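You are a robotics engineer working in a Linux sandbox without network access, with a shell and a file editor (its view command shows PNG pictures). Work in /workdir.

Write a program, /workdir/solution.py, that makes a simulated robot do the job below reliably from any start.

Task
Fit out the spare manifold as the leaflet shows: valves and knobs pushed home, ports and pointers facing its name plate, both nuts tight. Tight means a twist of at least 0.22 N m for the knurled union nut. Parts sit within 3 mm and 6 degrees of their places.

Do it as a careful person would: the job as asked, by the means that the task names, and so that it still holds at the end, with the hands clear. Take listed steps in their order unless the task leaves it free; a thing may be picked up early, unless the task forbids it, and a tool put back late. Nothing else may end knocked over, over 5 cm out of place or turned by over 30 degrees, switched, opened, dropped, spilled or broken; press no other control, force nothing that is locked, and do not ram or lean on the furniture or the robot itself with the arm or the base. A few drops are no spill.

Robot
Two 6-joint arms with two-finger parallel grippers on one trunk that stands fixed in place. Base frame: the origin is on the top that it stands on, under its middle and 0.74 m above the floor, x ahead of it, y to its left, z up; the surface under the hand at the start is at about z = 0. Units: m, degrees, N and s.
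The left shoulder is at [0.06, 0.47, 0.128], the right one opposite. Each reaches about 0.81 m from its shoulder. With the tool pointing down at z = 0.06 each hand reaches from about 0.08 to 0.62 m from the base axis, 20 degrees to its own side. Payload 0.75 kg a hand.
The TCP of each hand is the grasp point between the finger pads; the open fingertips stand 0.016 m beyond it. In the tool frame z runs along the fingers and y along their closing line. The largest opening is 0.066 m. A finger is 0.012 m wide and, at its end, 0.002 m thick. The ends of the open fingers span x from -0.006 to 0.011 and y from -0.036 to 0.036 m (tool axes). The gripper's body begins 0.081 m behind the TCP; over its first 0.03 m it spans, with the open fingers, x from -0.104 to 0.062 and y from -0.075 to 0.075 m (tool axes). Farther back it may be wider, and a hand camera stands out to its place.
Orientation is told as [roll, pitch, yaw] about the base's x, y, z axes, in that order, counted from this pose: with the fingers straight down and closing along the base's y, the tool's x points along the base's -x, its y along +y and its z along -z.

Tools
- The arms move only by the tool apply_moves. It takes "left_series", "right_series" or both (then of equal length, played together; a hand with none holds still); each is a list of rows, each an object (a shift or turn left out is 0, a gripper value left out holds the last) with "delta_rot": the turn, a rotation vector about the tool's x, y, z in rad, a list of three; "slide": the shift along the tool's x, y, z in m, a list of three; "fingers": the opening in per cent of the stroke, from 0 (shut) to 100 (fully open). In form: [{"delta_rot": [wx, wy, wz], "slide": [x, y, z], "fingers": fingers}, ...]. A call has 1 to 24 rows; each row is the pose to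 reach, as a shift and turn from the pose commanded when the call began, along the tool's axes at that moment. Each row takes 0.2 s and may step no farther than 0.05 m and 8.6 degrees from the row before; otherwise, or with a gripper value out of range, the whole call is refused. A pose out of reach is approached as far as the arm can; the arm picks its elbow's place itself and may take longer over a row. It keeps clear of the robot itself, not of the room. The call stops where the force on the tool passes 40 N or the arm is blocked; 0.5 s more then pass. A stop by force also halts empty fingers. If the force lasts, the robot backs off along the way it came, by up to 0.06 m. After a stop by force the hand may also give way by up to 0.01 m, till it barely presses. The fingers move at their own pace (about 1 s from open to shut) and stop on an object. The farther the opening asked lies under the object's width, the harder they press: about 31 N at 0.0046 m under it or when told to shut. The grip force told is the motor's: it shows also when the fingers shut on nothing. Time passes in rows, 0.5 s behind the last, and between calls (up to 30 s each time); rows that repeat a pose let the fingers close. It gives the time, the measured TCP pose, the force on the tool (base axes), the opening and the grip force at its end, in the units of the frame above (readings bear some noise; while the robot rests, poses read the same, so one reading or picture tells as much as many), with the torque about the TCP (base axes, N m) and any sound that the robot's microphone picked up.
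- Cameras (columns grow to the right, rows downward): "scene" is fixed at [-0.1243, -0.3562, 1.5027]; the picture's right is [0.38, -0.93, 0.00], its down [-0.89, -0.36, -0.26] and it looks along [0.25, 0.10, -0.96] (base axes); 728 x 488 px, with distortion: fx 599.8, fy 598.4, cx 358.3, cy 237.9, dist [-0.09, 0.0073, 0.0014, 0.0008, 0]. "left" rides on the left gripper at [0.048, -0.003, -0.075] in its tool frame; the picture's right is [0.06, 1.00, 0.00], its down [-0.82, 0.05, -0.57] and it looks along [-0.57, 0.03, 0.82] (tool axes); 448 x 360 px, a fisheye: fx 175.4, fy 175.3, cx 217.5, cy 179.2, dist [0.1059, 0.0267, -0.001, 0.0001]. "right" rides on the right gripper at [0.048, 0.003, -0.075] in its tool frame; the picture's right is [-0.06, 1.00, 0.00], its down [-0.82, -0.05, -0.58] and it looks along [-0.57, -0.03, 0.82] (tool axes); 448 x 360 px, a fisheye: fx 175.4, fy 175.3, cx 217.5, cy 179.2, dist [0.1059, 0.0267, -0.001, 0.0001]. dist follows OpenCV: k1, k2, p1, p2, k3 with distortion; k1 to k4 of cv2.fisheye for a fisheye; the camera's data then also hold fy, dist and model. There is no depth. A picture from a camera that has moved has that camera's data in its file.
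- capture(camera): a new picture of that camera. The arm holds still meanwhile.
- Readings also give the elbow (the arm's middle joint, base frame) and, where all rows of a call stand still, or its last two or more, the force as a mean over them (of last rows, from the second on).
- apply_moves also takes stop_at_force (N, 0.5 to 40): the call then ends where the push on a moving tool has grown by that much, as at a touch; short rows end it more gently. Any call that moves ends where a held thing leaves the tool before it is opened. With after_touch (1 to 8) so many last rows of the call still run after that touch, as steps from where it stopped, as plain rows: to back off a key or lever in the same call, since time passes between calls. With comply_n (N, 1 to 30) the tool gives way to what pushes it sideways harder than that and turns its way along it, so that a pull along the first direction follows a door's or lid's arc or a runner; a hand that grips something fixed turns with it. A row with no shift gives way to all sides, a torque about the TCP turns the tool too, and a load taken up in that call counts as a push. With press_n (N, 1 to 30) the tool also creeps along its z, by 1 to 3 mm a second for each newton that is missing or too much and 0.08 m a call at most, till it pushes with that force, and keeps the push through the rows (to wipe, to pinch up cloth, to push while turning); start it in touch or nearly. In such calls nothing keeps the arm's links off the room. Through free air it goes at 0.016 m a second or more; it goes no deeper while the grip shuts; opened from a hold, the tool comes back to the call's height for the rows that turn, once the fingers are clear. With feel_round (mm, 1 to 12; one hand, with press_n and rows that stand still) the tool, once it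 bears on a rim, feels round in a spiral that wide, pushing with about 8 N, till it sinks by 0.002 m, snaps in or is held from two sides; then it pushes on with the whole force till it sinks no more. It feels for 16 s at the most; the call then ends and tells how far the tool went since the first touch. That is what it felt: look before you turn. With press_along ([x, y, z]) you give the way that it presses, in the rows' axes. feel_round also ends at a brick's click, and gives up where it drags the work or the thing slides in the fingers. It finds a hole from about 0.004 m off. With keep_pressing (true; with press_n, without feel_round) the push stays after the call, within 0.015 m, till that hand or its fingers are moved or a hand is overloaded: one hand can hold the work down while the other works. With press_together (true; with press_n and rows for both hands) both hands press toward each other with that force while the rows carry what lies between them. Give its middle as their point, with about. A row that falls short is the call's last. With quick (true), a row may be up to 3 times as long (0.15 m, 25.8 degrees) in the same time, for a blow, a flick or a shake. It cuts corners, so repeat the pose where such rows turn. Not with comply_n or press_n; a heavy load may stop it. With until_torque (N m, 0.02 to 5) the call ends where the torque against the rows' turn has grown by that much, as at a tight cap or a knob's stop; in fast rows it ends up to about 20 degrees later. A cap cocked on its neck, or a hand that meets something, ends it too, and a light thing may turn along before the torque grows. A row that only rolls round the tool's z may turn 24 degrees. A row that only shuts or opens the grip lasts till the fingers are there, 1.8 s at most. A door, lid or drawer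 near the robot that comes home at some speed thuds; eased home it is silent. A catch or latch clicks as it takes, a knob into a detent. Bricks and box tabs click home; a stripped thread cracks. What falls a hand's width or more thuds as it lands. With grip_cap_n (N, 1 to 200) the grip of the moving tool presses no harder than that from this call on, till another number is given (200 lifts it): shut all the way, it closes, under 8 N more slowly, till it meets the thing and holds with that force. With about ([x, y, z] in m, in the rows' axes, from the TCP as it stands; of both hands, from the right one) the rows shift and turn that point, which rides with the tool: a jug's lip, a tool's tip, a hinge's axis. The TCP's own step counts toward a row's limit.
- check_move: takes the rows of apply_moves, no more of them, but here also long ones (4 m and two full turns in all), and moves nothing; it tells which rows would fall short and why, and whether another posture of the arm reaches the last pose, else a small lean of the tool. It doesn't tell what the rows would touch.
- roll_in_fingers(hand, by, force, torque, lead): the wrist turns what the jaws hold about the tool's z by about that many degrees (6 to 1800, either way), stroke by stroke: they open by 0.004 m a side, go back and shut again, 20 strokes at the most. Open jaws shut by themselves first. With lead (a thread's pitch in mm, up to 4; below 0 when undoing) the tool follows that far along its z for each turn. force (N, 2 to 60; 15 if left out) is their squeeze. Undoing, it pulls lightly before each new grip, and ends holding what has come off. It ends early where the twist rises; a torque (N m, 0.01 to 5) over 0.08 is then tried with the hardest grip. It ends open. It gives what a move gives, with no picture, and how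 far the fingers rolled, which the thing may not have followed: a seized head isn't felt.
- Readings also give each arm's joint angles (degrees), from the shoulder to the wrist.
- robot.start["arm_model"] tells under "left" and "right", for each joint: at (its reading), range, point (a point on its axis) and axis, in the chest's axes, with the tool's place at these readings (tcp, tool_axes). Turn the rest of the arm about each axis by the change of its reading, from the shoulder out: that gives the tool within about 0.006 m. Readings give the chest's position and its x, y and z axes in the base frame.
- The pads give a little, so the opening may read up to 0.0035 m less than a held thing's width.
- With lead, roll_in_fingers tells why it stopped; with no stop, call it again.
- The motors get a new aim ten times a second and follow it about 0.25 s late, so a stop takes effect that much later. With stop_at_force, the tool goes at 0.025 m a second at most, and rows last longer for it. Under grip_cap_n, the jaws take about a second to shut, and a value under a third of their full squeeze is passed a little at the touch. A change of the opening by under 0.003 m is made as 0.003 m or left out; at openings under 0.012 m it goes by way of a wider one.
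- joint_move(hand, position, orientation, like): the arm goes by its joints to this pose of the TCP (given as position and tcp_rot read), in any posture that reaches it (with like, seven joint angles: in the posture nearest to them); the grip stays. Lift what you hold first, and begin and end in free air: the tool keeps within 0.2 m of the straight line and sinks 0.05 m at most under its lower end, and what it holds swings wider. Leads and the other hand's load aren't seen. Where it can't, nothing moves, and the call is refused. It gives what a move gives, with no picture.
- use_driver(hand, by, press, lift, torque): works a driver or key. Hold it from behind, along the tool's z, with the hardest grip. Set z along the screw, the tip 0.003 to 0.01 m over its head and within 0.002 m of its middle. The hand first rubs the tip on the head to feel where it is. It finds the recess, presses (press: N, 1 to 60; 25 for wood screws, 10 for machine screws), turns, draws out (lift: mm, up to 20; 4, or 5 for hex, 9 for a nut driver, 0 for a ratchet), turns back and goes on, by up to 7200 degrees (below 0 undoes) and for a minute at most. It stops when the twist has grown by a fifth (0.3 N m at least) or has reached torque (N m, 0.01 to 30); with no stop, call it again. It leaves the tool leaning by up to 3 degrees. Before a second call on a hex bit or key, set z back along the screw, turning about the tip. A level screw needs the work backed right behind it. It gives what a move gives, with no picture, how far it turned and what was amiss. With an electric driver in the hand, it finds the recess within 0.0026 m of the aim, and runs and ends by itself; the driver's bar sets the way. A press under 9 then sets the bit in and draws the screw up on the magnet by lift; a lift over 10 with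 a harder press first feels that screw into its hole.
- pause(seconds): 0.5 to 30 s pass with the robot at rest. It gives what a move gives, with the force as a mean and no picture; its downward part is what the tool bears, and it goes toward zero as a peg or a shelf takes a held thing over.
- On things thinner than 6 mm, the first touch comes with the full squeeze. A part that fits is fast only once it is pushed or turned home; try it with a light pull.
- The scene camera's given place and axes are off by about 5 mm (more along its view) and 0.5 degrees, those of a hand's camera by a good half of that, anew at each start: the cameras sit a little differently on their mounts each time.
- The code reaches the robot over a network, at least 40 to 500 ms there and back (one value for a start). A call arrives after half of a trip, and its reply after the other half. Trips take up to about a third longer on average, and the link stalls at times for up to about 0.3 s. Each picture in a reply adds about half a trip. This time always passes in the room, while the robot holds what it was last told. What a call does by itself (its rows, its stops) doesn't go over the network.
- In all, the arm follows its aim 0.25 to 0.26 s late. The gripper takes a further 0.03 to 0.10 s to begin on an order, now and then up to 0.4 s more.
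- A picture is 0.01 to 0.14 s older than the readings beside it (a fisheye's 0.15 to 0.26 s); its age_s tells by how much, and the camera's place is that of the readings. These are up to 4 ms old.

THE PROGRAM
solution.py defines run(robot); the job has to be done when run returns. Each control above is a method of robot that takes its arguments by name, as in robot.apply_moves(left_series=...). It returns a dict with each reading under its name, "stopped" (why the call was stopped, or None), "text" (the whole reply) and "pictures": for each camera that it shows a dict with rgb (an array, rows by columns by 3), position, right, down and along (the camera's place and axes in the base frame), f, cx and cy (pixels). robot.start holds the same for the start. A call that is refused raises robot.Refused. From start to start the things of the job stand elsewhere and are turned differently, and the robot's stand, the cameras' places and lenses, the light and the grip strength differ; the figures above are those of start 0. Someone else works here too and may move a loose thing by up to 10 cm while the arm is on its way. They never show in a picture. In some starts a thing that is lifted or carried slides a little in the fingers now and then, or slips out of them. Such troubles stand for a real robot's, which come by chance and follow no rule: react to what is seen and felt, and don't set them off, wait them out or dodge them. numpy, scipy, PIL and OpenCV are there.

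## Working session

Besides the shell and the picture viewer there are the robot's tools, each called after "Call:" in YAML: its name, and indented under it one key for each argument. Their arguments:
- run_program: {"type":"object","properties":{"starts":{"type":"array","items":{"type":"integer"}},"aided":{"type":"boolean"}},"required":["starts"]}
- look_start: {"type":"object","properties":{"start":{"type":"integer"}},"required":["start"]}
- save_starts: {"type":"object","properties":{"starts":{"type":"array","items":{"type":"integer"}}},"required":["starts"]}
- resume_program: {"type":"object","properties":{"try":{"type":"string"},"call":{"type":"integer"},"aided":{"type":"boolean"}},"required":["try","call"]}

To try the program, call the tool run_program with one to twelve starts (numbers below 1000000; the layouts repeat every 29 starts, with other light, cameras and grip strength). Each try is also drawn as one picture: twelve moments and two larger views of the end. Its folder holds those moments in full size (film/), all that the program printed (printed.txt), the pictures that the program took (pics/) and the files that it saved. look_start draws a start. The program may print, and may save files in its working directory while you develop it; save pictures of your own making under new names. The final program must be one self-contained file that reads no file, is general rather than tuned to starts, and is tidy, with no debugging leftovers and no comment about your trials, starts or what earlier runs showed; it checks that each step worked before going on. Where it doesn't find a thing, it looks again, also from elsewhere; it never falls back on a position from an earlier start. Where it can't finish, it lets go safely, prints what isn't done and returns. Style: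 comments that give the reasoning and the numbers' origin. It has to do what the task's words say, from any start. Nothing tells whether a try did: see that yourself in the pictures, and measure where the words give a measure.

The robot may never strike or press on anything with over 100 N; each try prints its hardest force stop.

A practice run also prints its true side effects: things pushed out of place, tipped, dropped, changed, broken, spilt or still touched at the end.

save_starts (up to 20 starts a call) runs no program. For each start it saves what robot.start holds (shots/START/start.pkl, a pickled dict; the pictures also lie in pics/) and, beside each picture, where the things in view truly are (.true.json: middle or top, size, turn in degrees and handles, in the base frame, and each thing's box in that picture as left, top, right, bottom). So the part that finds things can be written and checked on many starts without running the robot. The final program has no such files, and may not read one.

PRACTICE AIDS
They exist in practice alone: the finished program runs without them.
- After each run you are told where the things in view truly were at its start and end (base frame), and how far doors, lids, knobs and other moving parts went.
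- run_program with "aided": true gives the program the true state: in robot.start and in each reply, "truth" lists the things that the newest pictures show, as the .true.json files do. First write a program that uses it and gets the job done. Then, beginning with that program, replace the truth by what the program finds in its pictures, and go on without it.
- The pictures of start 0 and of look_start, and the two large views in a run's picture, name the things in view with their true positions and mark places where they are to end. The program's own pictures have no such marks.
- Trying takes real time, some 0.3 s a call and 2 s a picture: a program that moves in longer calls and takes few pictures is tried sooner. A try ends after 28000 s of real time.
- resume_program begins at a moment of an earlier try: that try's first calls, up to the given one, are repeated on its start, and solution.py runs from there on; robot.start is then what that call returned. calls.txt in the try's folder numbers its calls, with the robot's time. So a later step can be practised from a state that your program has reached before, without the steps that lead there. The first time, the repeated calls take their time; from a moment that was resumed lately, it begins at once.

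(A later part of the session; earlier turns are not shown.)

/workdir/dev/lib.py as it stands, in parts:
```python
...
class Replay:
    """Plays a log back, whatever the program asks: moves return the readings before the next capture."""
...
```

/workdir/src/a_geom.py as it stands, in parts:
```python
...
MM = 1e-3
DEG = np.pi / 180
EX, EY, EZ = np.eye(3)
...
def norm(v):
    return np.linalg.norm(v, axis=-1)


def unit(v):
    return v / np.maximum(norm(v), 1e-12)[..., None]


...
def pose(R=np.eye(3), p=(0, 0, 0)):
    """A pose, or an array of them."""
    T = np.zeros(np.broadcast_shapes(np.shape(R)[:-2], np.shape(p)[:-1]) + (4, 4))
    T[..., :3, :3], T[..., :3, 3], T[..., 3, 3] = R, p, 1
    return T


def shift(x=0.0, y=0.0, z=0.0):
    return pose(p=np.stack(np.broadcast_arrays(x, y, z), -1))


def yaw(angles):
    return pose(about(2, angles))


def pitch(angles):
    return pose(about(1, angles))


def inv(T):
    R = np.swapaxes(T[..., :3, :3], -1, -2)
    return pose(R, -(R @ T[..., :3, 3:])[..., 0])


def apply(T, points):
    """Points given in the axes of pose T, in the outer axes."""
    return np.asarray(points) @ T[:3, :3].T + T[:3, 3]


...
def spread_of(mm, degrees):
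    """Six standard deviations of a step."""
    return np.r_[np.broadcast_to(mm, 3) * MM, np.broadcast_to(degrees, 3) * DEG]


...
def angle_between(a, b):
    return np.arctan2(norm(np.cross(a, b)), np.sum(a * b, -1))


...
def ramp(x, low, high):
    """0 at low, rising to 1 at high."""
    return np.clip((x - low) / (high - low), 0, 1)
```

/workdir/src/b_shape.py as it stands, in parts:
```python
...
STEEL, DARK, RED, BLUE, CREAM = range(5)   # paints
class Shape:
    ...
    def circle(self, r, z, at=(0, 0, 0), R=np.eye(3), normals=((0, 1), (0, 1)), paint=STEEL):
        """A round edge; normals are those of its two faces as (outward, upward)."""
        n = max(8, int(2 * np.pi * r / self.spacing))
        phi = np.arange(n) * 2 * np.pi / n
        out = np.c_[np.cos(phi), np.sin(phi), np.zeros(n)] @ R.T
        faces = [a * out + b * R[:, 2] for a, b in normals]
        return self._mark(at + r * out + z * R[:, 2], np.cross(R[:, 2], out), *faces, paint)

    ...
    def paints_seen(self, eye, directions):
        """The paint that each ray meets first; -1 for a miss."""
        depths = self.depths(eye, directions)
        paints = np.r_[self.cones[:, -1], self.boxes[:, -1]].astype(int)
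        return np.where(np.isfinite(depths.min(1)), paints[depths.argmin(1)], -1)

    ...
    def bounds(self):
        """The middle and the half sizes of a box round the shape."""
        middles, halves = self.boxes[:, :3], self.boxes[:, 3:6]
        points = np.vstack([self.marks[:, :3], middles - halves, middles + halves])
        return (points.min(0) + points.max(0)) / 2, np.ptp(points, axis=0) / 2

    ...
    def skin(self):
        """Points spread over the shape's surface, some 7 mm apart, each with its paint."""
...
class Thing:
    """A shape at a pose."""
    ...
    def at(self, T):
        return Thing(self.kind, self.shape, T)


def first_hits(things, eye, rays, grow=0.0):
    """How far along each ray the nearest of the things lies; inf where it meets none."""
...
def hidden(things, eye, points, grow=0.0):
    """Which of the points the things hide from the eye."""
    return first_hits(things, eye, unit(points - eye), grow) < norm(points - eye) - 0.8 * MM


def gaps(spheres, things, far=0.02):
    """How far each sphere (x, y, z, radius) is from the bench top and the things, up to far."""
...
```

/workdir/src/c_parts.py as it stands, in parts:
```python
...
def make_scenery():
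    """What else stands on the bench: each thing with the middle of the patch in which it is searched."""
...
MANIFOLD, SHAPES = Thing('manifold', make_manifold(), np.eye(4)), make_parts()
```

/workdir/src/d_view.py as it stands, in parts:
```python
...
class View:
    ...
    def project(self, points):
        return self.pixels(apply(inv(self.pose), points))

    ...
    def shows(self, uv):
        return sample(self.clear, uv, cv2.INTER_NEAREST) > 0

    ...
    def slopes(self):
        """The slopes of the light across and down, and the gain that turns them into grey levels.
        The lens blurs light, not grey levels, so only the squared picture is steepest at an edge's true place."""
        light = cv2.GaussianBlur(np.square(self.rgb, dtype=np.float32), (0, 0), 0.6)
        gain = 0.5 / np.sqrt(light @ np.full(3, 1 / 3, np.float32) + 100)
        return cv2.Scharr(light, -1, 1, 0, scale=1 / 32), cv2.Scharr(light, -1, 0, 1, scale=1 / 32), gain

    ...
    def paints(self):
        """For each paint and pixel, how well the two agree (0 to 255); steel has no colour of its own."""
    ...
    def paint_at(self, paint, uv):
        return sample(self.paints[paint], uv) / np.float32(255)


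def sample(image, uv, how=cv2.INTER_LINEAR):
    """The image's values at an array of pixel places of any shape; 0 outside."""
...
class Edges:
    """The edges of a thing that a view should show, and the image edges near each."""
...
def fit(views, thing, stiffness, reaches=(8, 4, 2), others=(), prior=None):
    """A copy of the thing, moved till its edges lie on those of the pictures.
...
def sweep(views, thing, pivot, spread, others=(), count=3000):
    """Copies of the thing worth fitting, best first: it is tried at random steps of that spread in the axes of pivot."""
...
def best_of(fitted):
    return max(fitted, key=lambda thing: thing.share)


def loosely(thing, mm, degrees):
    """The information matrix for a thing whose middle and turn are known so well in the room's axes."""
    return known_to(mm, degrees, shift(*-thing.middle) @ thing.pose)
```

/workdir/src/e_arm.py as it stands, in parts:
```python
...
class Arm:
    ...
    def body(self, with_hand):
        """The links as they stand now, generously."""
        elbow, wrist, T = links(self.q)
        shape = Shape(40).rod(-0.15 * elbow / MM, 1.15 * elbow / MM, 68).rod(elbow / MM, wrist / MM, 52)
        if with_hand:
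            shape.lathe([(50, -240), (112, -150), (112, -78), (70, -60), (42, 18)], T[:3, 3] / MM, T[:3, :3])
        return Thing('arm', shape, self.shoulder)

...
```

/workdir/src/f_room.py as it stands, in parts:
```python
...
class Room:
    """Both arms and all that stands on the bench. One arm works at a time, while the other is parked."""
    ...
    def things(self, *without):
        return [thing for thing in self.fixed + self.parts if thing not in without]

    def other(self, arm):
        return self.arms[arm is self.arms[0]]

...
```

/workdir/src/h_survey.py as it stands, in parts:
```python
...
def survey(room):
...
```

Call:
run_program:
  starts: [0,1,2,3,4,5,6,7,8,9]
  aided: true

```text
start 0: the program ran to its end; ended at 88 s after 59 calls; force stops 0; side effects: none; picture: runs/015_start0/film.png
truly, at the start (base frame, m): centring ring middle [0.174, 0.233, 0.006], turned -80.0 degrees; hose nipple middle [0.201, -0.023, 0.01], turned -122.0 degrees; centring ring middle [0.275, 0.083, 0.007], turned 16.0 degrees; blanking plug middle [0.085, 0.103, 0.02], turned -26.0 degrees; manifold y valve middle [0.069, -0.17, 0.015], turned 123.0 degrees; cream stem knob middle [0.124, 0.162, 0.012], turned -118.0 degrees; manifold y valve middle [0.204, -0.577, 0.015], turned -45.0 degrees; cream stem knob middle [0.389, 0.33, 0.012], turned 123.0 degrees; manifold y valve middle [0.207, -0.201, 0.018], turned 165.0 degrees; cream stem knob middle [0.507, 0.038, 0.012], turned 167.0 degrees; manifold y valve middle [0.362, -0.586, 0.015], turned -92.0 degrees; cream stem knob middle [0.172, -0.099, 0.012], turned 115.0 degrees; knurled union nut middle [0.338, -0.183, 0.016], turned 8.0 degrees; knurled union nut middle [0.44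, -0.037, 0.013], turned 34.0 degrees; fittings board middle [0.335, 0.17, 0.015], turned -90.0 degrees; valve board middle [0.335, -0.435, 0.011], turned -90.0 degrees
truly, at the end (base frame, m): centring ring middle [0.174, 0.233, 0.006], turned -80.0 degrees; hose nipple middle [0.201, -0.023, 0.01], turned -122.0 degrees; centring ring middle [0.275, 0.083, 0.007], turned 16.0 degrees; blanking plug middle [0.085, 0.103, 0.02], turned -26.0 degrees; manifold y valve middle [0.069, -0.17, 0.015], turned 123.0 degrees; cream stem knob middle [0.124, 0.162, 0.012], turned -118.0 degrees; manifold y valve middle [0.204, -0.577, 0.015], turned -45.0 degrees; cream stem knob middle [0.389, 0.33, 0.012], turned 123.0 degrees; manifold y valve middle [0.207, -0.201, 0.018], turned 165.0 degrees; cream stem knob middle [0.507, 0.038, 0.012], turned 167.0 degrees; manifold y valve middle [0.362, -0.586, 0.015], turned -92.0 degrees; cream stem knob middle [0.172, -0.099, 0.012], turned 115.0 degrees; knurled union nut middle [0.338, -0.183, 0.016], turned 8.0 degrees; knurled union nut middle [0.44, -0.037, 0.013], turned 34.0 degrees; black thumb nut middle [0.285, 0.494, 0.124], turned -90.0 degrees; black thumb nut middle [0.285, 0.406, 0.124], turned -90.0 degrees
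24 [8, 12] t 88.3 cpu 4 s, 120 MB

start 1: the program ran to its end; ended at 85 s after 54 calls; force stops 0; side effects: none; picture: runs/015_start1/film.png
truly, at the start (base frame, m): centring ring middle [0.446, 0.125, 0.006], turned -123.0 degrees; hose nipple middle [0.441, 0.386, 0.02], turned -38.0 degrees; centring ring middle [0.064, 0.143, 0.006], turned 67.0 degrees; blanking plug middle [0.432, 0.041, 0.02], turned -124.0 degrees; manifold y valve middle [0.389, -0.082, 0.015], turned 146.0 degrees; cream stem knob middle [0.205, 0.059, 0.012], turned 136.0 degrees; manifold y valve middle [0.354, -0.39, 0.021], turned 106.0 degrees; cream stem knob middle [0.229, 0.202, 0.013], turned 89.0 degrees; manifold y valve middle [0.226, -0.063, 0.018], turned 167.0 degrees; cream stem knob middle [0.303, 0.257, 0.019], turned -29.0 degrees; manifold y valve middle [0.339, -0.248, 0.021], turned 0.0 degrees; cream stem knob middle [0.192, 0.314, 0.012], turned 177.0 degrees; knurled union nut middle [0.081, 0.287, 0.013], turned 98.0 degrees; knurled union nut middle [0.376, 0.112, 0.013], turned 132.0 degrees; fittings board middle [0.335, 0.27, 0.015], turned -90.0 degrees; new cartridge middle [0.275, 0.4, 0.028], turned -90.0 degrees
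truly, at the end (base frame, m): centring ring middle [0.446, 0.125, 0.006], turned -123.0 degrees; hose nipple middle [0.441, 0.386, 0.02], turned -38.0 degrees; centring ring middle [0.064, 0.143, 0.006], turned 67.0 degrees; blanking plug middle [0.432, 0.041, 0.02], turned -124.0 degrees; manifold y valve middle [0.389, -0.082, 0.015], turned 146.0 degrees; cream stem knob middle [0.205, 0.059, 0.012], turned 136.0 degrees; manifold y valve middle [0.354, -0.39, 0.021], turned 106.0 degrees; cream stem knob middle [0.229, 0.202, 0.013], turned 89.0 degrees; manifold y valve middle [0.226, -0.063, 0.018], turned 167.0 degrees; cream stem knob middle [0.303, 0.257, 0.019], turned -29.0 degrees; manifold y valve middle [0.339, -0.248, 0.021], turned 0.0 degrees; cream stem knob middle [0.192, 0.314, 0.012], turned 177.0 degrees; knurled union nut middle [0.081, 0.287, 0.013], turned 98.0 degrees; knurled union nut middle [0.376, 0.112, 0.013], turned 132.0 degrees; black thumb nut middle [0.285, 0.506, 0.124], turned -90.0 degrees; red clamp bar middle [0.285, 0.55, 0.109], turned -90.0 degrees
23 [10, 12] t 85.4 cpu 4 s, 119 MB

start 2: the program ran to its end; ended at 92 s after 58 calls; force stops 0; side effects: none; picture: runs/015_start2/film.png
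truly, at the start (base frame, m): centring ring middle [0.155, 0.042, 0.006], turned -135.0 degrees; hose nipple middle [0.373, 0.006, 0.02], turned -116.0 degrees; centring ring middle [0.261, 0.165, 0.012], turned 131.0 degrees; blanking plug middle [0.203, -0.032, 0.02], turned 79.0 degrees; manifold y valve middle [0.37, -0.557, 0.015], turned 155.0 degrees; cream stem knob middle [0.484, 0.048, 0.012], turned -39.0 degrees; manifold y valve middle [0.253, -0.521, 0.016], turned -109.0 degrees; cream stem knob middle [0.355, -0.149, 0.015], turned 73.0 degrees; manifold y valve middle [0.451, -0.175, 0.015], turned 139.0 degrees; cream stem knob middle [0.38, -0.066, 0.012], turned -73.0 degrees; manifold y valve middle [0.433, -0.41, 0.018], turned 11.0 degrees; cream stem knob middle [0.13, -0.163, 0.013], turned -113.0 degrees; knurled union nut middle [0.4, 0.29, 0.013], turned 142.0 degrees; knurled union nut middle [0.128, -0.043, 0.013], turned 88.0 degrees; fittings board middle [0.346, 0.167, 0.015], turned -90.0 degrees; valve board middle [0.304, -0.416, 0.011], turned -88.0 degrees
truly, at the end (base frame, m): centring ring middle [0.155, 0.042, 0.006], turned -135.0 degrees; hose nipple middle [0.373, 0.006, 0.02], turned -116.0 degrees; centring ring middle [0.261, 0.165, 0.012], turned 131.0 degrees; blanking plug middle [0.203, -0.032, 0.02], turned 79.0 degrees; manifold y valve middle [0.37, -0.557, 0.015], turned 155.0 degrees; cream stem knob middle [0.484, 0.048, 0.012], turned -39.0 degrees; manifold y valve middle [0.253, -0.521, 0.016], turned -109.0 degrees; cream stem knob middle [0.355, -0.149, 0.015], turned 73.0 degrees; manifold y valve middle [0.451, -0.175, 0.015], turned 139.0 degrees; cream stem knob middle [0.38, -0.066, 0.012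], turned -73.0 degrees; manifold y valve middle [0.433, -0.41, 0.018], turned 11.0 degrees; cream stem knob middle [0.13, -0.163, 0.013], turned -113.0 degrees; knurled union nut middle [0.4, 0.29, 0.013], turned 142.0 degrees; knurled union nut middle [0.128, -0.043, 0.013], turned 88.0 degrees; black thumb nut middle [0.285, 0.494, 0.124], turned -90.0 degrees; black thumb nut middle [0.285, 0.406, 0.124], turned -90.0 degrees
24 [8, 12] t 91.4 cpu 4 s, 119 MB

start 3: the program ran to its end; ended at 103 s after 59 calls; force stops 0; side effects: none; picture: runs/015_start3/film.png
truly, at the start (base frame, m): centring ring middle [0.402, 0.186, 0.006], turned 111.0 degrees; hose nipple middle [0.456, -0.064, 0.02], turned -111.0 degrees; centring ring middle [0.464, 0.219, 0.006], turned -112.0 degrees; blanking plug middle [0.078, 0.091, 0.02], turned -159.0 degrees; manifold y valve middle [0.477, -0.388, 0.015], turned 64.0 degrees; cream stem knob middle [0.412, -0.078, 0.012], turned 6.0 degrees; manifold y valve middle [0.148, -0.225, 0.015], turned 108.0 degrees; cream stem knob middle [0.18, -0.033, 0.012], turned 53.0 degrees; manifold y valve middle [0.156, -0.596, 0.015], turned -74.0 degrees; cream stem knob middle [0.223, 0.087, 0.018], turned 170.0 degrees; manifold y valve middle [0.395, -0.259, 0.015], turned 91.0 degrees; cream stem knob middle [0.306, 0.091, 0.018], turned -134.0 degrees; knurled union nut middle [0.387, -0.012, 0.016], turned -95.0 degrees; knurled union nut middle [0.438, -0.178, 0.013], turned -52.0 degrees; black thumb nut middle [0.285, 0.306, 0.124], turned -90.0 degrees; new cartridge middle [0.275, 0.2, 0.028], turned -90.0 degrees
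truly, at the end (base frame, m): centring ring middle [0.402, 0.186, 0.006], turned 111.0 degrees; hose nipple middle [0.456, -0.064, 0.02], turned -111.0 degrees; centring ring middle [0.464, 0.219, 0.006], turned -112.0 degrees; blanking plug middle [0.078, 0.091, 0.02], turned -159.0 degrees; manifold y valve middle [0.477, -0.388, 0.015], turned 64.0 degrees; cream stem knob middle [0.412, -0.078, 0.012], turned 6.0 degrees; manifold y valve middle [0.148, -0.225, 0.015], turned 108.0 degrees; cream stem knob middle [0.18, -0.033, 0.012], turned 53.0 degrees; manifold y valve middle [0.156, -0.596, 0.015], turned -74.0 degrees; cream stem knob middle [0.223, 0.087, 0.018], turned 170.0 degrees; manifold y valve middle [0.395, -0.259, 0.015], turned 91.0 degrees; cream stem knob middle [0.306, 0.091, 0.018], turned -134.0 degrees; knurled union nut middle [0.387, -0.012, 0.016], turned -95.0 degrees; knurled union nut middle [0.438, -0.178, 0.013], turned -52.0 degrees; black thumb nut middle [0.285, 0.394, 0.124], turned -90.0 degrees; red clamp bar middle [0.285, 0.35, 0.109], turned -90.0 degrees
24 [8, 12] t 102.3 cpu 4 s, 119 MB

start 4: the program ran to its end; ended at 92 s after 55 calls; force stops 0; side effects: none; picture: runs/015_start4/film.png
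truly, at the start (base frame, m): centring ring middle [0.383, 0.153, 0.006], turned -52.0 degrees; hose nipple middle [0.579, 0.261, 0.02], turned 98.0 degrees; centring ring middle [0.298, 0.269, 0.012], turned 50.0 degrees; blanking plug middle [0.06, 0.203, 0.02], turned -105.0 degrees; manifold y valve middle [0.207, -0.353, 0.018], turned 169.0 degrees; cream stem knob middle [0.362, 0.397, 0.012], turned 30.0 degrees; manifold y valve middle [0.346, -0.275, 0.021], turned -102.0 degrees; cream stem knob middle [0.366, -0.024, 0.012], turned -94.0 degrees; manifold y valve middle [0.294, -0.464, 0.015], turned 154.0 degrees; cream stem knob middle [0.443, 0.051, 0.012], turned -41.0 degrees; manifold y valve middle [0.205, -0.105, 0.016], turned 174.0 degrees; cream stem knob middle [0.177, 0.146, 0.012], turned -53.0 degrees; knurled union nut middle [0.23, 0.001, 0.017], turned -28.0 degrees; knurled union nut middle [0.449, 0.154, 0.013], turned 41.0 degrees; fittings board middle [0.335, 0.27, 0.015], turned -90.0 degrees; valve board middle [0.341, -0.326, 0.011], turned -85.0 degrees
truly, at the end (base frame, m): centring ring middle [0.383, 0.153, 0.006], turned -52.0 degrees; hose nipple middle [0.579, 0.261, 0.02], turned 98.0 degrees; centring ring middle [0.298, 0.269, 0.012], turned 50.0 degrees; blanking plug middle [0.06, 0.203, 0.02], turned -105.0 degrees; manifold y valve middle [0.207, -0.353, 0.018], turned 169.0 degrees; cream stem knob middle [0.362, 0.397, 0.012], turned 30.0 degrees; manifold y valve middle [0.346, -0.275, 0.021], turned -102.0 degrees; cream stem knob middle [0.366, -0.024, 0.012], turned -94.0 degrees; manifold y valve middle [0.294, -0.464, 0.015], turned 154.0 degrees; cream stem knob middle [0.443, 0.051, 0.012],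 turned -41.0 degrees; manifold y valve middle [0.205, -0.105, 0.016], turned 174.0 degrees; cream stem knob middle [0.177, 0.146, 0.012], turned -53.0 degrees; knurled union nut middle [0.23, 0.001, 0.017], turned -28.0 degrees; knurled union nut middle [0.449, 0.154, 0.013], turned 41.0 degrees; black thumb nut middle [0.285, 0.506, 0.124], turned -90.0 degrees; red clamp bar middle [0.285, 0.55, 0.109], turned -90.0 degrees
23 [9, 12] t 91.6 cpu 4 s, 118 MB

start 5: the program ran to its end; ended at 96 s after 57 calls; force stops 0; side effects: none; picture: runs/015_start5/film.png
truly, at the start (base frame, m): centring ring middle [0.346, 0.263, 0.006], turned 149.0 degrees; hose nipple middle [0.462, 0.29, 0.02], turned -161.0 degrees; centring ring middle [0.169, -0.012, 0.006], turned 169.0 degrees; blanking plug middle [0.42, -0.006, 0.02], turned 177.0 degrees; manifold y valve middle [0.368, -0.212, 0.015], turned -100.0 degrees; cream stem knob middle [0.178, 0.11, 0.012], turned -22.0 degrees; manifold y valve middle [0.462, -0.28, 0.015], turned 164.0 degrees; cream stem knob middle [0.349, -0.1, 0.012], turned -27.0 degrees; manifold y valve middle [0.41, -0.404, 0.019], turned 146.0 degrees; cream stem knob middle [0.485, 0.174, 0.012], turned 135.0 degrees; manifold y valve middle [0.201, -0.261, 0.016], turned 161.0 degrees; cream stem knob middle [0.229, 0.064, 0.016], turned -172.0 degrees; knurled union nut middle [0.335, -0.021, 0.016], turned 118.0 degrees; knurled union nut middle [0.169, -0.069, 0.013], turned 110.0 degrees; fittings board middle [0.335, 0.17, 0.015], turned -90.0 degrees; new cartridge middle [0.275, 0.3, 0.028], turned -90.0 degrees
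truly, at the end (base frame, m): centring ring middle [0.346, 0.263, 0.006], turned 149.0 degrees; hose nipple middle [0.462, 0.29, 0.02], turned -161.0 degrees; centring ring middle [0.169, -0.012, 0.006], turned 169.0 degrees; blanking plug middle [0.42, -0.006, 0.02], turned 177.0 degrees; manifold y valve middle [0.368, -0.212, 0.015], turned -100.0 degrees; cream stem knob middle [0.178, 0.11, 0.012], turned -22.0 degrees; manifold y valve middle [0.462, -0.28, 0.015], turned 164.0 degrees; cream stem knob middle [0.349, -0.1, 0.012], turned -27.0 degrees; manifold y valve middle [0.41, -0.404, 0.019], turned 146.0 degrees; cream stem knob middle [0.485, 0.174, 0.012], turned 135.0 degrees; manifold y valve middle [0.201, -0.261, 0.016], turned 161.0 degrees; cream stem knob middle [0.229, 0.064, 0.016], turned -172.0 degrees; knurled union nut middle [0.335, -0.021, 0.016], turned 118.0 degrees; knurled union nut middle [0.169, -0.069, 0.013], turned 110.0 degrees; black thumb nut middle [0.285, 0.494, 0.124], turned -90.0 degrees; black thumb nut middle [0.285, 0.406, 0.124], turned -90.0 degrees
24 [8, 12] t 95.5 cpu 4 s, 119 MB

start 6: the program ran to its end; ended at 98 s after 54 calls; force stops 0; side effects: none; picture: runs/015_start6/film.png
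truly, at the start (base frame, m): centring ring middle [0.347, 0.364, 0.006], turned -158.0 degrees; hose nipple middle [0.467, 0.038, 0.02], turned -85.0 degrees; centring ring middle [0.388, 0.033, 0.006], turned -145.0 degrees; blanking plug middle [0.209, 0.154, 0.01], turned -100.0 degrees; manifold y valve middle [0.329, -0.276, 0.018], turned 74.0 degrees; cream stem knob middle [0.447, 0.156, 0.012], turned 46.0 degrees; manifold y valve middle [0.175, -0.17, 0.015], turned -39.0 degrees; cream stem knob middle [0.173, 0.3, 0.012], turned -41.0 degrees; manifold y valve middle [0.141, -0.037, 0.015], turned 83.0 degrees; cream stem knob middle [0.376, -0.091, 0.012], turned -174.0 degrees; manifold y valve middle [0.11, -0.34, 0.015], turned -145.0 degrees; cream stem knob middle [0.215, 0.046, 0.012], turned 1.0 degrees; knurled union nut middle [0.06, 0.156, 0.013], turned -127.0 degrees; knurled union nut middle [0.265, 0.326, 0.019], turned -3.0 degrees; leaflet middle [0.598, -0.052, 0.133], turned -89.0 degrees; fittings board middle [0.335, 0.27, 0.015], turned -90.0 degrees
truly, at the end (base frame, m): centring ring middle [0.347, 0.364, 0.006], turned -158.0 degrees; hose nipple middle [0.467, 0.038, 0.02], turned -85.0 degrees; centring ring middle [0.388, 0.033, 0.006], turned -145.0 degrees; blanking plug middle [0.209, 0.154, 0.01], turned -100.0 degrees; manifold y valve middle [0.329, -0.276, 0.018], turned 74.0 degrees; cream stem knob middle [0.447, 0.156, 0.012], turned 46.0 degrees; manifold y valve middle [0.175, -0.17, 0.015], turned -39.0 degrees; cream stem knob middle [0.173, 0.3, 0.012], turned -41.0 degrees; manifold y valve middle [0.141, -0.037, 0.015], turned 83.0 degrees; cream stem knob middle [0.376, -0.091, 0.012], turned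 -174.0 degrees; manifold y valve middle [0.11, -0.34, 0.015], turned -145.0 degrees; cream stem knob middle [0.215, 0.046, 0.012], turned 1.0 degrees; knurled union nut middle [0.06, 0.156, 0.013], turned -127.0 degrees; knurled union nut middle [0.265, 0.326, 0.019], turned -3.0 degrees; black thumb nut middle [0.285, 0.506, 0.124], turned -90.0 degrees; red clamp bar middle [0.285, 0.55, 0.109], turned -90.0 degrees
23 [10, 12] t 97.7 cpu 4 s, 119 MB

start 7: the program ran to its end; ended at 86 s after 56 calls; force stops 0; side effects: none; picture: runs/015_start7/film.png
truly, at the start (base frame, m): centring ring middle [0.369, -0.038, 0.006], turned -166.0 degrees; hose nipple middle [0.156, 0.053, 0.02], turned -61.0 degrees; centring ring middle [0.152, 0.291, 0.006], turned -79.0 degrees; blanking plug middle [0.103, 0.074, 0.02], turned 51.0 degrees; manifold y valve middle [0.112, -0.046, 0.015], turned -97.0 degrees; cream stem knob middle [0.427, 0.37, 0.012], turned 11.0 degrees; manifold y valve middle [0.366, -0.434, 0.021], turned -118.0 degrees; cream stem knob middle [0.367, -0.09, 0.012], turned 43.0 degrees; manifold y valve middle [0.424, -0.26, 0.02], turned 53.0 degrees; cream stem knob middle [0.444, -0.051, 0.012], turned -90.0 degrees; manifold y valve middle [0.127, -0.186, 0.015], turned 0.0 degrees; cream stem knob middle [0.456, 0.192, 0.012], turned -143.0 degrees; knurled union nut middle [0.608, 0.245, 0.013], turned -24.0 degrees; knurled union nut middle [0.457, 0.084, 0.013], turned -159.0 degrees; fittings board middle [0.339, 0.282, 0.015], turned -90.0 degrees; leaflet middle [0.611, -0.015, 0.133], turned -89.0 degrees
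truly, at the end (base frame, m): centring ring middle [0.369, -0.038, 0.006], turned -166.0 degrees; hose nipple middle [0.156, 0.053, 0.02], turned -61.0 degrees; centring ring middle [0.152, 0.291, 0.006], turned -79.0 degrees; blanking plug middle [0.103, 0.074, 0.02], turned 51.0 degrees; manifold y valve middle [0.112, -0.046, 0.015], turned -97.0 degrees; cream stem knob middle [0.427, 0.37, 0.012], turned 11.0 degrees; manifold y valve middle [0.366, -0.434, 0.021], turned -118.0 degrees; cream stem knob middle [0.367, -0.09, 0.012], turned 43.0 degrees; manifold y valve middle [0.424, -0.26, 0.02], turned 53.0 degrees; cream stem knob middle [0.444, -0.051, 0.012], turned -90.0 degrees; manifold y valve middle [0.127, -0.186, 0.015], turned 0.0 degrees; cream stem knob middle [0.456, 0.192, 0.012], turned -143.0 degrees; knurled union nut middle [0.608, 0.245, 0.013], turned -24.0 degrees; knurled union nut middle [0.457, 0.084, 0.013], turned -159.0 degrees; black thumb nut middle [0.285, 0.506, 0.124], turned -90.0 degrees; red clamp bar middle [0.285, 0.55, 0.109], turned -90.0 degrees
23 [9, 11] t 85.8 cpu 3 s, 119 MB

start 8: the program ran to its end; ended at 91 s after 55 calls; force stops 0; side effects: none; picture: runs/015_start8/film.png
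truly, at the start (base frame, m): centring ring middle [0.189, 0.142, 0.006], turned 134.0 degrees; hose nipple middle [0.072, 0.13, 0.02], turned 103.0 degrees; centring ring middle [0.183, -0.028, 0.006], turned 154.0 degrees; blanking plug middle [0.359, 0.039, 0.01], turned 59.0 degrees; manifold y valve middle [0.19, -0.286, 0.019], turned 146.0 degrees; cream stem knob middle [0.549, 0.271, 0.012], turned -176.0 degrees; manifold y valve middle [0.124, -0.16, 0.015], turned -19.0 degrees; cream stem knob middle [0.439, 0.411, 0.012], turned 142.0 degrees; manifold y valve middle [0.436, 0.004, 0.015], turned 8.0 degrees; cream stem knob middle [0.12, 0.239, 0.012], turned 142.0 degrees; manifold y valve middle [0.446, -0.136, 0.015], turned 86.0 degrees; cream stem knob middle [0.432, 0.286, 0.028], turned -105.0 degrees; knurled union nut middle [0.473, 0.132, 0.013], turned 35.0 degrees; knurled union nut middle [0.392, 0.143, 0.013], turned 27.0 degrees; fittings board middle [0.344, 0.253, 0.015], turned -90.0 degrees; new cartridge middle [0.275, 0.4, 0.028], turned -90.0 degrees
truly, at the end (base frame, m): centring ring middle [0.189, 0.142, 0.006], turned 134.0 degrees; hose nipple middle [0.072, 0.13, 0.02], turned 103.0 degrees; centring ring middle [0.183, -0.028, 0.006], turned 154.0 degrees; blanking plug middle [0.359, 0.039, 0.01], turned 59.0 degrees; manifold y valve middle [0.19, -0.286, 0.019], turned 146.0 degrees; cream stem knob middle [0.549, 0.271, 0.012], turned -176.0 degrees; manifold y valve middle [0.124, -0.16, 0.015], turned -19.0 degrees; cream stem knob middle [0.439, 0.411, 0.012], turned 142.0 degrees; manifold y valve middle [0.436, 0.004, 0.015], turned 8.0 degrees; cream stem knob middle [0.12, 0.239, 0.012], turned 142.0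 degrees; manifold y valve middle [0.446, -0.136, 0.015], turned 86.0 degrees; cream stem knob middle [0.432, 0.286, 0.028], turned -105.0 degrees; knurled union nut middle [0.473, 0.132, 0.013], turned 35.0 degrees; knurled union nut middle [0.392, 0.143, 0.013], turned 27.0 degrees; black thumb nut middle [0.285, 0.506, 0.124], turned -90.0 degrees; red clamp bar middle [0.285, 0.55, 0.109], turned -90.0 degrees
23 [9, 12] t 91.2 cpu 4 s, 118 MB

start 9: the program ran to its end; ended at 85 s after 54 calls; force stops 0; side effects: none; picture: runs/015_start9/film.png
truly, at the start (base frame, m): centring ring middle [0.437, 0.365, 0.006], turned -17.0 degrees; hose nipple middle [0.196, 0.243, 0.023], turned 82.0 degrees; centring ring middle [0.423, 0.023, 0.006], turned -76.0 degrees; blanking plug middle [0.198, 0.01, 0.02], turned 110.0 degrees; manifold y valve middle [0.106, -0.061, 0.015], turned 118.0 degrees; cream stem knob middle [0.075, 0.214, 0.012], turned -55.0 degrees; manifold y valve middle [0.108, -0.255, 0.015], turned -113.0 degrees; cream stem knob middle [0.488, 0.288, 0.02], turned 41.0 degrees; manifold y valve middle [0.416, -0.09, 0.015], turned 154.0 degrees; cream stem knob middle [0.108, 0.32, 0.012], turned -5.0 degrees; manifold y valve middle [0.32, -0.458, 0.019], turned -114.0 degrees; cream stem knob middle [0.08, 0.065, 0.013], turned 68.0 degrees; knurled union nut middle [0.443, 0.155, 0.013], turned 89.0 degrees; knurled union nut middle [0.336, 0.001, 0.016], turned -62.0 degrees; black thumb nut middle [0.285, 0.506, 0.124], turned -90.0 degrees; new cartridge middle [0.275, 0.4, 0.028], turned -90.0 degrees
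truly, at the end (base frame, m): centring ring middle [0.437, 0.365, 0.006], turned -17.0 degrees; hose nipple middle [0.196, 0.243, 0.023], turned 82.0 degrees; centring ring middle [0.423, 0.023, 0.006], turned -76.0 degrees; blanking plug middle [0.198, 0.01, 0.02], turned 110.0 degrees; manifold y valve middle [0.106, -0.061, 0.015], turned 118.0 degrees; cream stem knob middle [0.075, 0.214, 0.012], turned -55.0 degrees; manifold y valve middle [0.108, -0.255, 0.015], turned -113.0 degrees; cream stem knob middle [0.488, 0.288, 0.02], turned 41.0 degrees; manifold y valve middle [0.416, -0.09, 0.015], turned 154.0 degrees; cream stem knob middle [0.108, 0.32, 0.012], turned -5.0 degrees; manifold y valve middle [0.32, -0.458, 0.019], turned -114.0 degrees; cream stem knob middle [0.08, 0.065, 0.013], turned 68.0 degrees; knurled union nut middle [0.443, 0.155, 0.013], turned 89.0 degrees; knurled union nut middle [0.336, 0.001, 0.016], turned -62.0 degrees; black thumb nut middle [0.285, 0.506, 0.124], turned -90.0 degrees; red clamp bar middle [0.285, 0.55, 0.109], turned -90.0 degrees
23 [9, 12] t 84.9 cpu 4 s, 119 MB
```

```bash
cd /workdir; cat > src/g_find.py <<'EOF'
# ---------------------------------------------------------------------------------------------
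# Finding loose parts: guesses from a map of the bench, then a fit of each guess to the pictures.
# ---------------------------------------------------------------------------------------------

COUNTS = {'valve': 4, 'nut': 2, 'knob': 4, 'plug': 1, 'ring': 2, 'nipple': 1}
CELL, LEVEL = 2 * MM, 12 * MM                  # of the map; the middles of lying parts are about that high


def resting(kind, tilt, roll=0.0):
    """The pose of a part that rests so on the bench, its middle over the origin."""
    T = pitch(tilt * DEG) @ yaw(roll * DEG)
    points = apply(T, SHAPES[kind].marks[:, :3])
    return shift(*-apply(T, SHAPES[kind].bounds[0])[:2], -points[:, 2].min()) @ T


# The ways in which each part can rest: its axis' tilt and its roll about that axis, in degrees.
RESTS = {kind: [resting(kind, *way) for way in ways] for kind, ways in {
    'ring': [(0,)], 'plug': [(0,), (101,)], 'nipple': [(0,), (101,)], 'nut': [(0,), (90,), (180,)],
    'valve': [(90, 90), (90, -90)], 'knob': [(90, 62), (90, -62), (180,)]}.items()}


def is_round(kind):
    return kind not in ('valve', 'knob')


@functools.cache
def templates(kind):
    """For each rest and every 15 degrees: the pose, and for each paint a kernel that matches it on the map."""
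    shape = SHAPES[kind]
    half = int(norm(shape.bounds[1]) / CELL) + 4
    cells = np.dstack([*np.mgrid[-half:half + 1, -half:half + 1] * CELL, np.full((2 * half + 1,) * 2, LEVEL)])
    made = []
    for rest in RESTS[kind]:
        eye = apply(inv(rest), EZ)
        seen = shape.paints_seen(eye, unit(apply(inv(rest), cells.reshape(-1, 3)) - eye)).reshape(cells.shape[:2])
        kernels = {}
        for paint in set(seen[seen > STEEL]) or {STEEL}:
            inside = (seen == paint).astype(np.float32)
            around = cv2.dilate(inside, cv2.getStructuringElement(cv2.MORPH_ELLIPSE, (9, 9)))
            around -= cv2.dilate(inside, np.ones((3, 3)))
            # The knob's small pointer shows less surely than its body.
            weight = 1 if kind != 'knob' else 0.35 if paint == RED else 0.65
            kernels[paint] = weight * (inside / inside.sum() - around / around.sum())
        for degrees in range(0, 1 if is_round(kind) and abs(rest[2, 2]) > 0.99 else 360, 15):
            M = cv2.getRotationMatrix2D((half, half), degrees, 1)
            made.append((yaw(degrees * DEG) @ rest, {paint: cv2.warpAffine(k, M, k.shape) for paint, k in kernels.items()}))
    return made


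def open_to_level(view, things):
    """1 for the pixels whose rays come down to the map's level unhindered."""
    rows, columns = view.clear.shape
    uv = np.dstack(np.meshgrid(np.arange(1.5, columns, 4), np.arange(1.5, rows, 4)))
    rays = view.rays(uv.reshape(-1, 2))
    depths = first_hits([*things, *view.arms], view.eye, rays, 2 * MM)
    free = view.eye[2] + np.minimum(depths, 9) * rays[:, 2] < LEVEL
    return view.clear * cv2.resize(free.reshape(uv.shape[:2]).astype(np.uint8), (columns, rows), interpolation=cv2.INTER_NEAREST)


class BenchMap:
    """The paints of several views, laid onto one level; the layer for steel holds fine contrast."""

    def __init__(self, views, low, high, things):
        x, y = np.meshgrid(*(np.arange(a, b, CELL) for a, b in zip(low, high)), indexing='ij')
        self.points = np.dstack([x, y, np.full(x.shape, LEVEL)]).astype(np.float32)
        self.paints, self.seen = np.zeros((5, *x.shape), np.float32), np.zeros(x.shape, np.float32)
        for view in views:
            sight = self.points - view.eye.astype(np.float32)
            squares = np.einsum('ijk,ijk->ij', sight, sight)
            steep = np.nonzero((sight[..., 2] ** 2 > 0.3 * squares) & (sight @ view.pose[:3, 2] > 0))
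            uv = view.project(self.points[steep])
            # Near and steep views count most; the latter show a tall thing where it stands.
            weight = sample(open_to_level(view, things), uv, cv2.INTER_NEAREST) * (sight[steep][:, 2] ** 2 / squares[steep]) ** 3
            weight *= (view.focal[0] / 500) ** 2 / squares[steep]
            gx, gy, gain = view.slopes()
            contrast = np.sqrt((gx * gx + gy * gy) @ np.full(3, 1 / 3, np.float32)) * gain
            steel = ramp(contrast, 3, 10) * cv2.erode(view.paints[STEEL], np.ones((5, 5)))
            for layer, image in zip(self.paints, (steel, *view.paints[1:])):
                layer[steep] += weight * sample(image, uv) / 255
            self.seen[steep] += weight
        self.paints /= self.seen + 0.01
        # The manifold's plate is dark itself, and has lettering.
        self.paints[:2, (abs(x) < 0.047) & (abs(y) < 0.198)] = 0

    def erase(self, part):
        cells = (apply(part.pose, part.shape.skin[:, :3])[:, :2] - self.points[0, 0, :2]) / CELL
        covered = np.zeros(self.seen.shape, np.uint8)
        cv2.fillConvexPoly(covered, cv2.convexHull(np.round(cells[:, ::-1]).astype(np.int32)), 1)
        covered = cv2.dilate(covered, np.ones((5, 5))) > 0
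        for paint in {STEEL, *part.shape.skin[:, 3].astype(int)}:
            self.paints[paint, covered] = 0

    def guesses(self, kind, count, least):
        """The places that look most like that part; for each, a few unlike poses, the likeliest first."""
        scores = [sum(cv2.filter2D(self.paints[paint], -1, kernel) for paint, kernel in kernels.items()).astype(np.float16)
                  for _, kernels in templates(kind)]
        best = np.zeros(self.seen.shape, np.float32)
        for score in scores:
            np.maximum(best, score, out=best)
        for _ in range(count):
            i, j = np.unravel_index(best.argmax(), best.shape)
            if best[i, j] < least:
                return
            near = np.s_[max(i - 4, 0):i + 5, max(j - 4, 0):j + 5]
            poses = []
            for k in np.argsort([-score[near].max() for score in scores]):
                T = shift(*self.points[near].reshape(-1, 3)[scores[k][near].argmax(), :2]) @ templates(kind)[k][0]
                axes = [2] if is_round(kind) else [0, 2]
                if all(angle_between(T[:3, axes].T, other[:3, axes].T).max() > 35 * DEG for other in poses):
                    poses.append(T)
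            # A standing part is always worth a try: seen from the side, it is smeared on the map.
            yield [Thing(kind, SHAPES[kind], T) for n, T in enumerate(poses) if n < 4 or abs(T[2, 2]) > 0.99 and is_round(kind)]
            cv2.circle(best, (int(j), int(i)), 14 if kind == 'valve' else 10, 0, -1)


def visible(view, part, others):
    """The share of the part that nothing hides from the view."""
    points = apply(part.pose, part.shape.skin[::5, :3])
    shown = view.shows(view.project(points)) & ((points - view.eye) @ view.pose[:3, 2] > 0)
    return np.mean(shown & ~hidden([*others, *view.arms], view.eye, points)) if shown.any() else 0.0


def sharpest(views, part, others, count=3):
    """The views that show the part largest and most of it."""
    sizes = [view.focal[0] / norm(part.middle - view.eye) for view in views]
    rated = [(size * visible(view, part, others) ** 2, view) for size, view in zip(sizes, views) if size > 350]
    rated.sort(key=lambda pair: -pair[0])
    return [view for rating, view in rated[:count] if rating > max(150, 0.4 * rated[0][0])]


def colour_match(view, part, others):
    """How well the paints in and round the part's outline agree with the picture (0 to 1)."""
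    corners = view.project(apply(part.pose, part.shape.skin[:, :3]))
    low, high = corners.min(0) - 5, corners.max(0) + 5
    step = max(1.0, (high - low).max() / 40)
    uv = np.dstack(np.meshgrid(*(np.arange(a, b, step) for a, b in zip(low, high))))
    rays = view.rays(uv.reshape(-1, 2))
    seen = part.shape.paints_seen(apply(inv(part.pose), view.eye), rays @ part.pose[:3, :3]).reshape(uv.shape[:2])
    depths = first_hits([*others, *view.arms], view.eye, rays, MM).reshape(seen.shape)
    usable = view.shows(uv) & (depths > norm(part.middle - view.eye))
    # Beside the part, a paint may as well belong to a neighbour.
    beside = cv2.dilate((seen >= 0).astype(np.uint8), np.ones((7, 7))) > 0
    beside &= (seen >= 0) | (view.eye[2] + np.minimum(depths, 9) * rays[:, 2].reshape(seen.shape) < 0)
    agree, total = 0.0, 1e-6
    for paint in set(seen[seen > STEEL]) or {STEEL}:
        shown, meant = view.paint_at(paint, uv), seen == paint
        area = usable & (meant if paint == STEEL else beside)
        agree, total = agree + shown[area & meant].sum(), total + np.maximum(shown, meant)[area].sum()
    return agree / total


def refit(views, part, others, mm, degrees, reaches=(6, 3, 2)):
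    """The part fitted to the views from about where it is; quality tells how well it then matches them."""
    part = fit(views, part, loosely(part, mm, degrees), reaches, others)
    part.colour = np.mean([colour_match(view, part, others) for view in views]) if views else 0.0
    part.quality = part.share * part.colour
    if part.kind == 'ring' and part.pose[2, 2] < 0:            # both its sides are alike
        part.pose = part.pose @ pitch(np.pi)
    return part


def recognise(views, guesses, others):
    """The best fit of the guesses, which all lie at one place."""
    above = guesses[0].middle * (1, 1, 0) + 0.04 * EZ
    floor = 0.04 - min(first_hits([t for t in others if t.kind not in SHAPES], above, -EZ[None])[0], 0.04)
    guesses = [guess.at(shift(z=floor if floor < 0.03 else 0) @ guess.pose) for guess in guesses]
    views = sharpest(views, guesses[0], others)
    part = max((refit(views, guess, others, (5, 5, 2.5), (5, 5, 12)) for guess in guesses), key=lambda part: part.quality)
    # It may lean on an edge, further than the first fit let it.
    return max(part, refit(views, part, others, 4, 10, (4, 2, 2)), key=lambda part: part.quality)


def overlap(part, others):
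    """Whether the part, as fitted, would lie deep inside one of the others."""
    points = apply(part.pose, part.shape.skin[:, :3])
    depths = gaps(np.c_[points + 0.3 * (part.middle - points), np.zeros(len(points))], others)
    return np.mean(depths < 0) > 0.15
EOF
cat >> src/h_survey.py <<'EOF'


def find_scenery(room, views):
    """Boards, leaflets and the like, each fitted to the three views that show most of it."""
    found = []
    for thing in make_scenery():
        others = room.things() + found
        shown = sorted(views, key=lambda view: -len(Edges(view, thing, others, gap=7.0).points))[:3]
        pivot = shift(*thing.middle)
        tries = sweep(shown, thing, pivot, spread_of((18, 22, 0.5), (0.1, 0.1, 6)), others, 4000)[:3]
        found.append(best_of(fit(shown, guess, loosely(guess, (8, 8, 1.5), (0.3, 0.3, 3)), (5, 3, 2), others) for guess in tries))
    return found
EOF
cd dev; cat >> lib.py <<'EOF'
NAMES={'centring ring':'ring','hose nipple':'nipple','blanking plug':'plug','manifold y valve':'valve','cream stem knob':'knob','knurled union nut':'nut'}
def truth_of(L,first=False):
    """all things that the log's replies named: {(name,centre): entry}"""
    out={}
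    for n,k,r in (l[:3] for l in L):
        T=r.get('truth') or []
        for t in (T if isinstance(T,list) else T.get('things',[])): out[(t['name'],tuple(t['centre']))]=t
    return list(out.values())
def man_y(L):
    for t in truth_of(L):
        if t['name']=='new cartridge': return t['centre'][1]-.42
        if t['name']=='red clamp bar': return t['centre'][1]-.57
def survey_of(path):
    r=Replay(path); room=Room(r); views=survey(room); return room,views,r.L
EOF
cat > t1.py <<'EOF'
from lib import *
for p in sorted(glob.glob('/workdir/runs/015*')):
    room,V,L=survey_of(p); ym=man_y(L); B=shift(-.28,-ym,0); t=time.process_time()
    F=find_scenery(room,V); tr=truth_of(L)
    if p.endswith('t0'): print({(t['name'],tuple(t['size'])) for t in tr})
    s=''
    for f in F:
        m=f.middle; c=min(tr,key=lambda t:norm(apply(B,t['centre'])[:2]-m[:2])+(t['name'] in NAMES)); s+=' | %s %.2f %s'%(f.kind[:4],f.share,((m-apply(B,c['centre']))[:2]*1e3).round()if f.kind not in('leaflet','tray') else (f.pose[:2,3]*1e3).round())
    print(p[-2:],s,'%.1f'%(time.process_time()-t))
EOF
export OMP_NUM_THREADS=1; python t1.py
```

```text
{('cream stem knob', (0.029, 0.04, 0.039)), ('hose nipple', (0.027, 0.027, 0.04)), ('centring ring', (0.026, 0.026, 0.012)), ('red clamp bar', (0.116, 0.024, 0.012)), ('new cartridge', (0.04, 0.04, 0.055)), ('knurled union nut', (0.04, 0.04, 0.025)), ('black thumb nut', (0.03, 0.03, 0.018)), ('fittings board', (0.124, 0.25, 0.029)), ('blanking plug', (0.027, 0.027, 0.04)), ('manifold y valve', (0.03, 0.068, 0.078)), ('valve board', (0.16, 0.22, 0.022))}
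t0  | boar 0.78 [-0.  0.] | boar 0.74 [ 1. -1.] | cart 0.82 [0. 1.] | trap 0.71 [-0.  2.] | tray 0.63 [ 23. 800.] | leaf 0.62 [ 227. -103.] | leaf 0.76 [245. 576.] 1.1
t1  | boar 0.67 [-1.  1.] | boar 0.61 [ 1. -1.] | cart 0.79 [-0.  2.] | trap 0.71 [-0.  2.] | tray 0.61 [ 18. 783.] | leaf 0.67 [220. -53.] | leaf 0.75 [244. 580.] 1.2
t2  | boar 0.74 [-1. -0.] | boar 0.59 [-1. -2.] | cart 0.77 [-0.  0.] | trap 0.72 [-0.  1.] | tray 0.54 [ 20. 752.] | leaf 0.44 [ 243. -105.] | leaf 0.59 [244. 577.] 1.2
t3  | boar 0.73 [-1.  0.] | boar 0.77 [ 0. -2.] | cart 0.79 [0. 1.] | trap 0.71 [0. 1.] | tray 0.71 [ 25. 801.] | leaf 0.45 [ 243. -120.] | leaf 0.71 [244. 577.] 1.2
t4  | boar 0.77 [-1. -0.] | boar 0.62 [1. 0.] | cart 0.77 [-0. -0.] | trap 0.70 [-1.  1.] | tray 0.76 [ 21. 764.] | leaf 0.66 [232. -34.] | leaf 0.67 [244. 576.] 1.2
t5  | boar 0.68 [-0.  1.] | boar 0.78 [ 1. -2.] | cart 0.74 [0. 0.] | trap 0.67 [0. 1.] | tray 0.53 [ 24. 795.] | leaf 0.47 [ 243. -104.] | leaf 0.70 [245. 575.] 1.3
t6  | boar 0.67 [-1.  0.] | boar 0.68 [ 1. -0.] | cart 0.80 [-1.  1.] | trap 0.66 [-1.  2.] | tray 0.44 [ 17. 798.] | leaf 0.60 [221. -33.] | leaf 0.59 [242. 583.] 1.1
t7  | boar 0.74 [-0. -1.] | boar 0.59 [ 0. -1.] | cart 0.82 [0. 1.] | trap 0.69 [-1.  2.] | tray 0.65 [ 22. 791.] | leaf 0.53 [ 237. -103.] | leaf 0.59 [244. 575.] 1.1
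t8  | boar 0.74 [0. 0.] | boar 0.66 [1. 0.] | cart 0.85 [0. 0.] | trap 0.71 [-1.  1.] | tray 0.61 [ 34. 796.] | leaf 0.44 [ 245. -104.] | leaf 0.64 [242. 579.] 1.1
t9  | boar 0.72 [-1. -1.] | boar 0.77 [ 2. -2.] | cart 0.61 [-0.  0.] | trap 0.70 [-2.  1.] | tray 0.66 [ 19. 764.] | leaf 0.44 [ 247. -102.] | leaf 0.56 [241. 569.] 1.2
```

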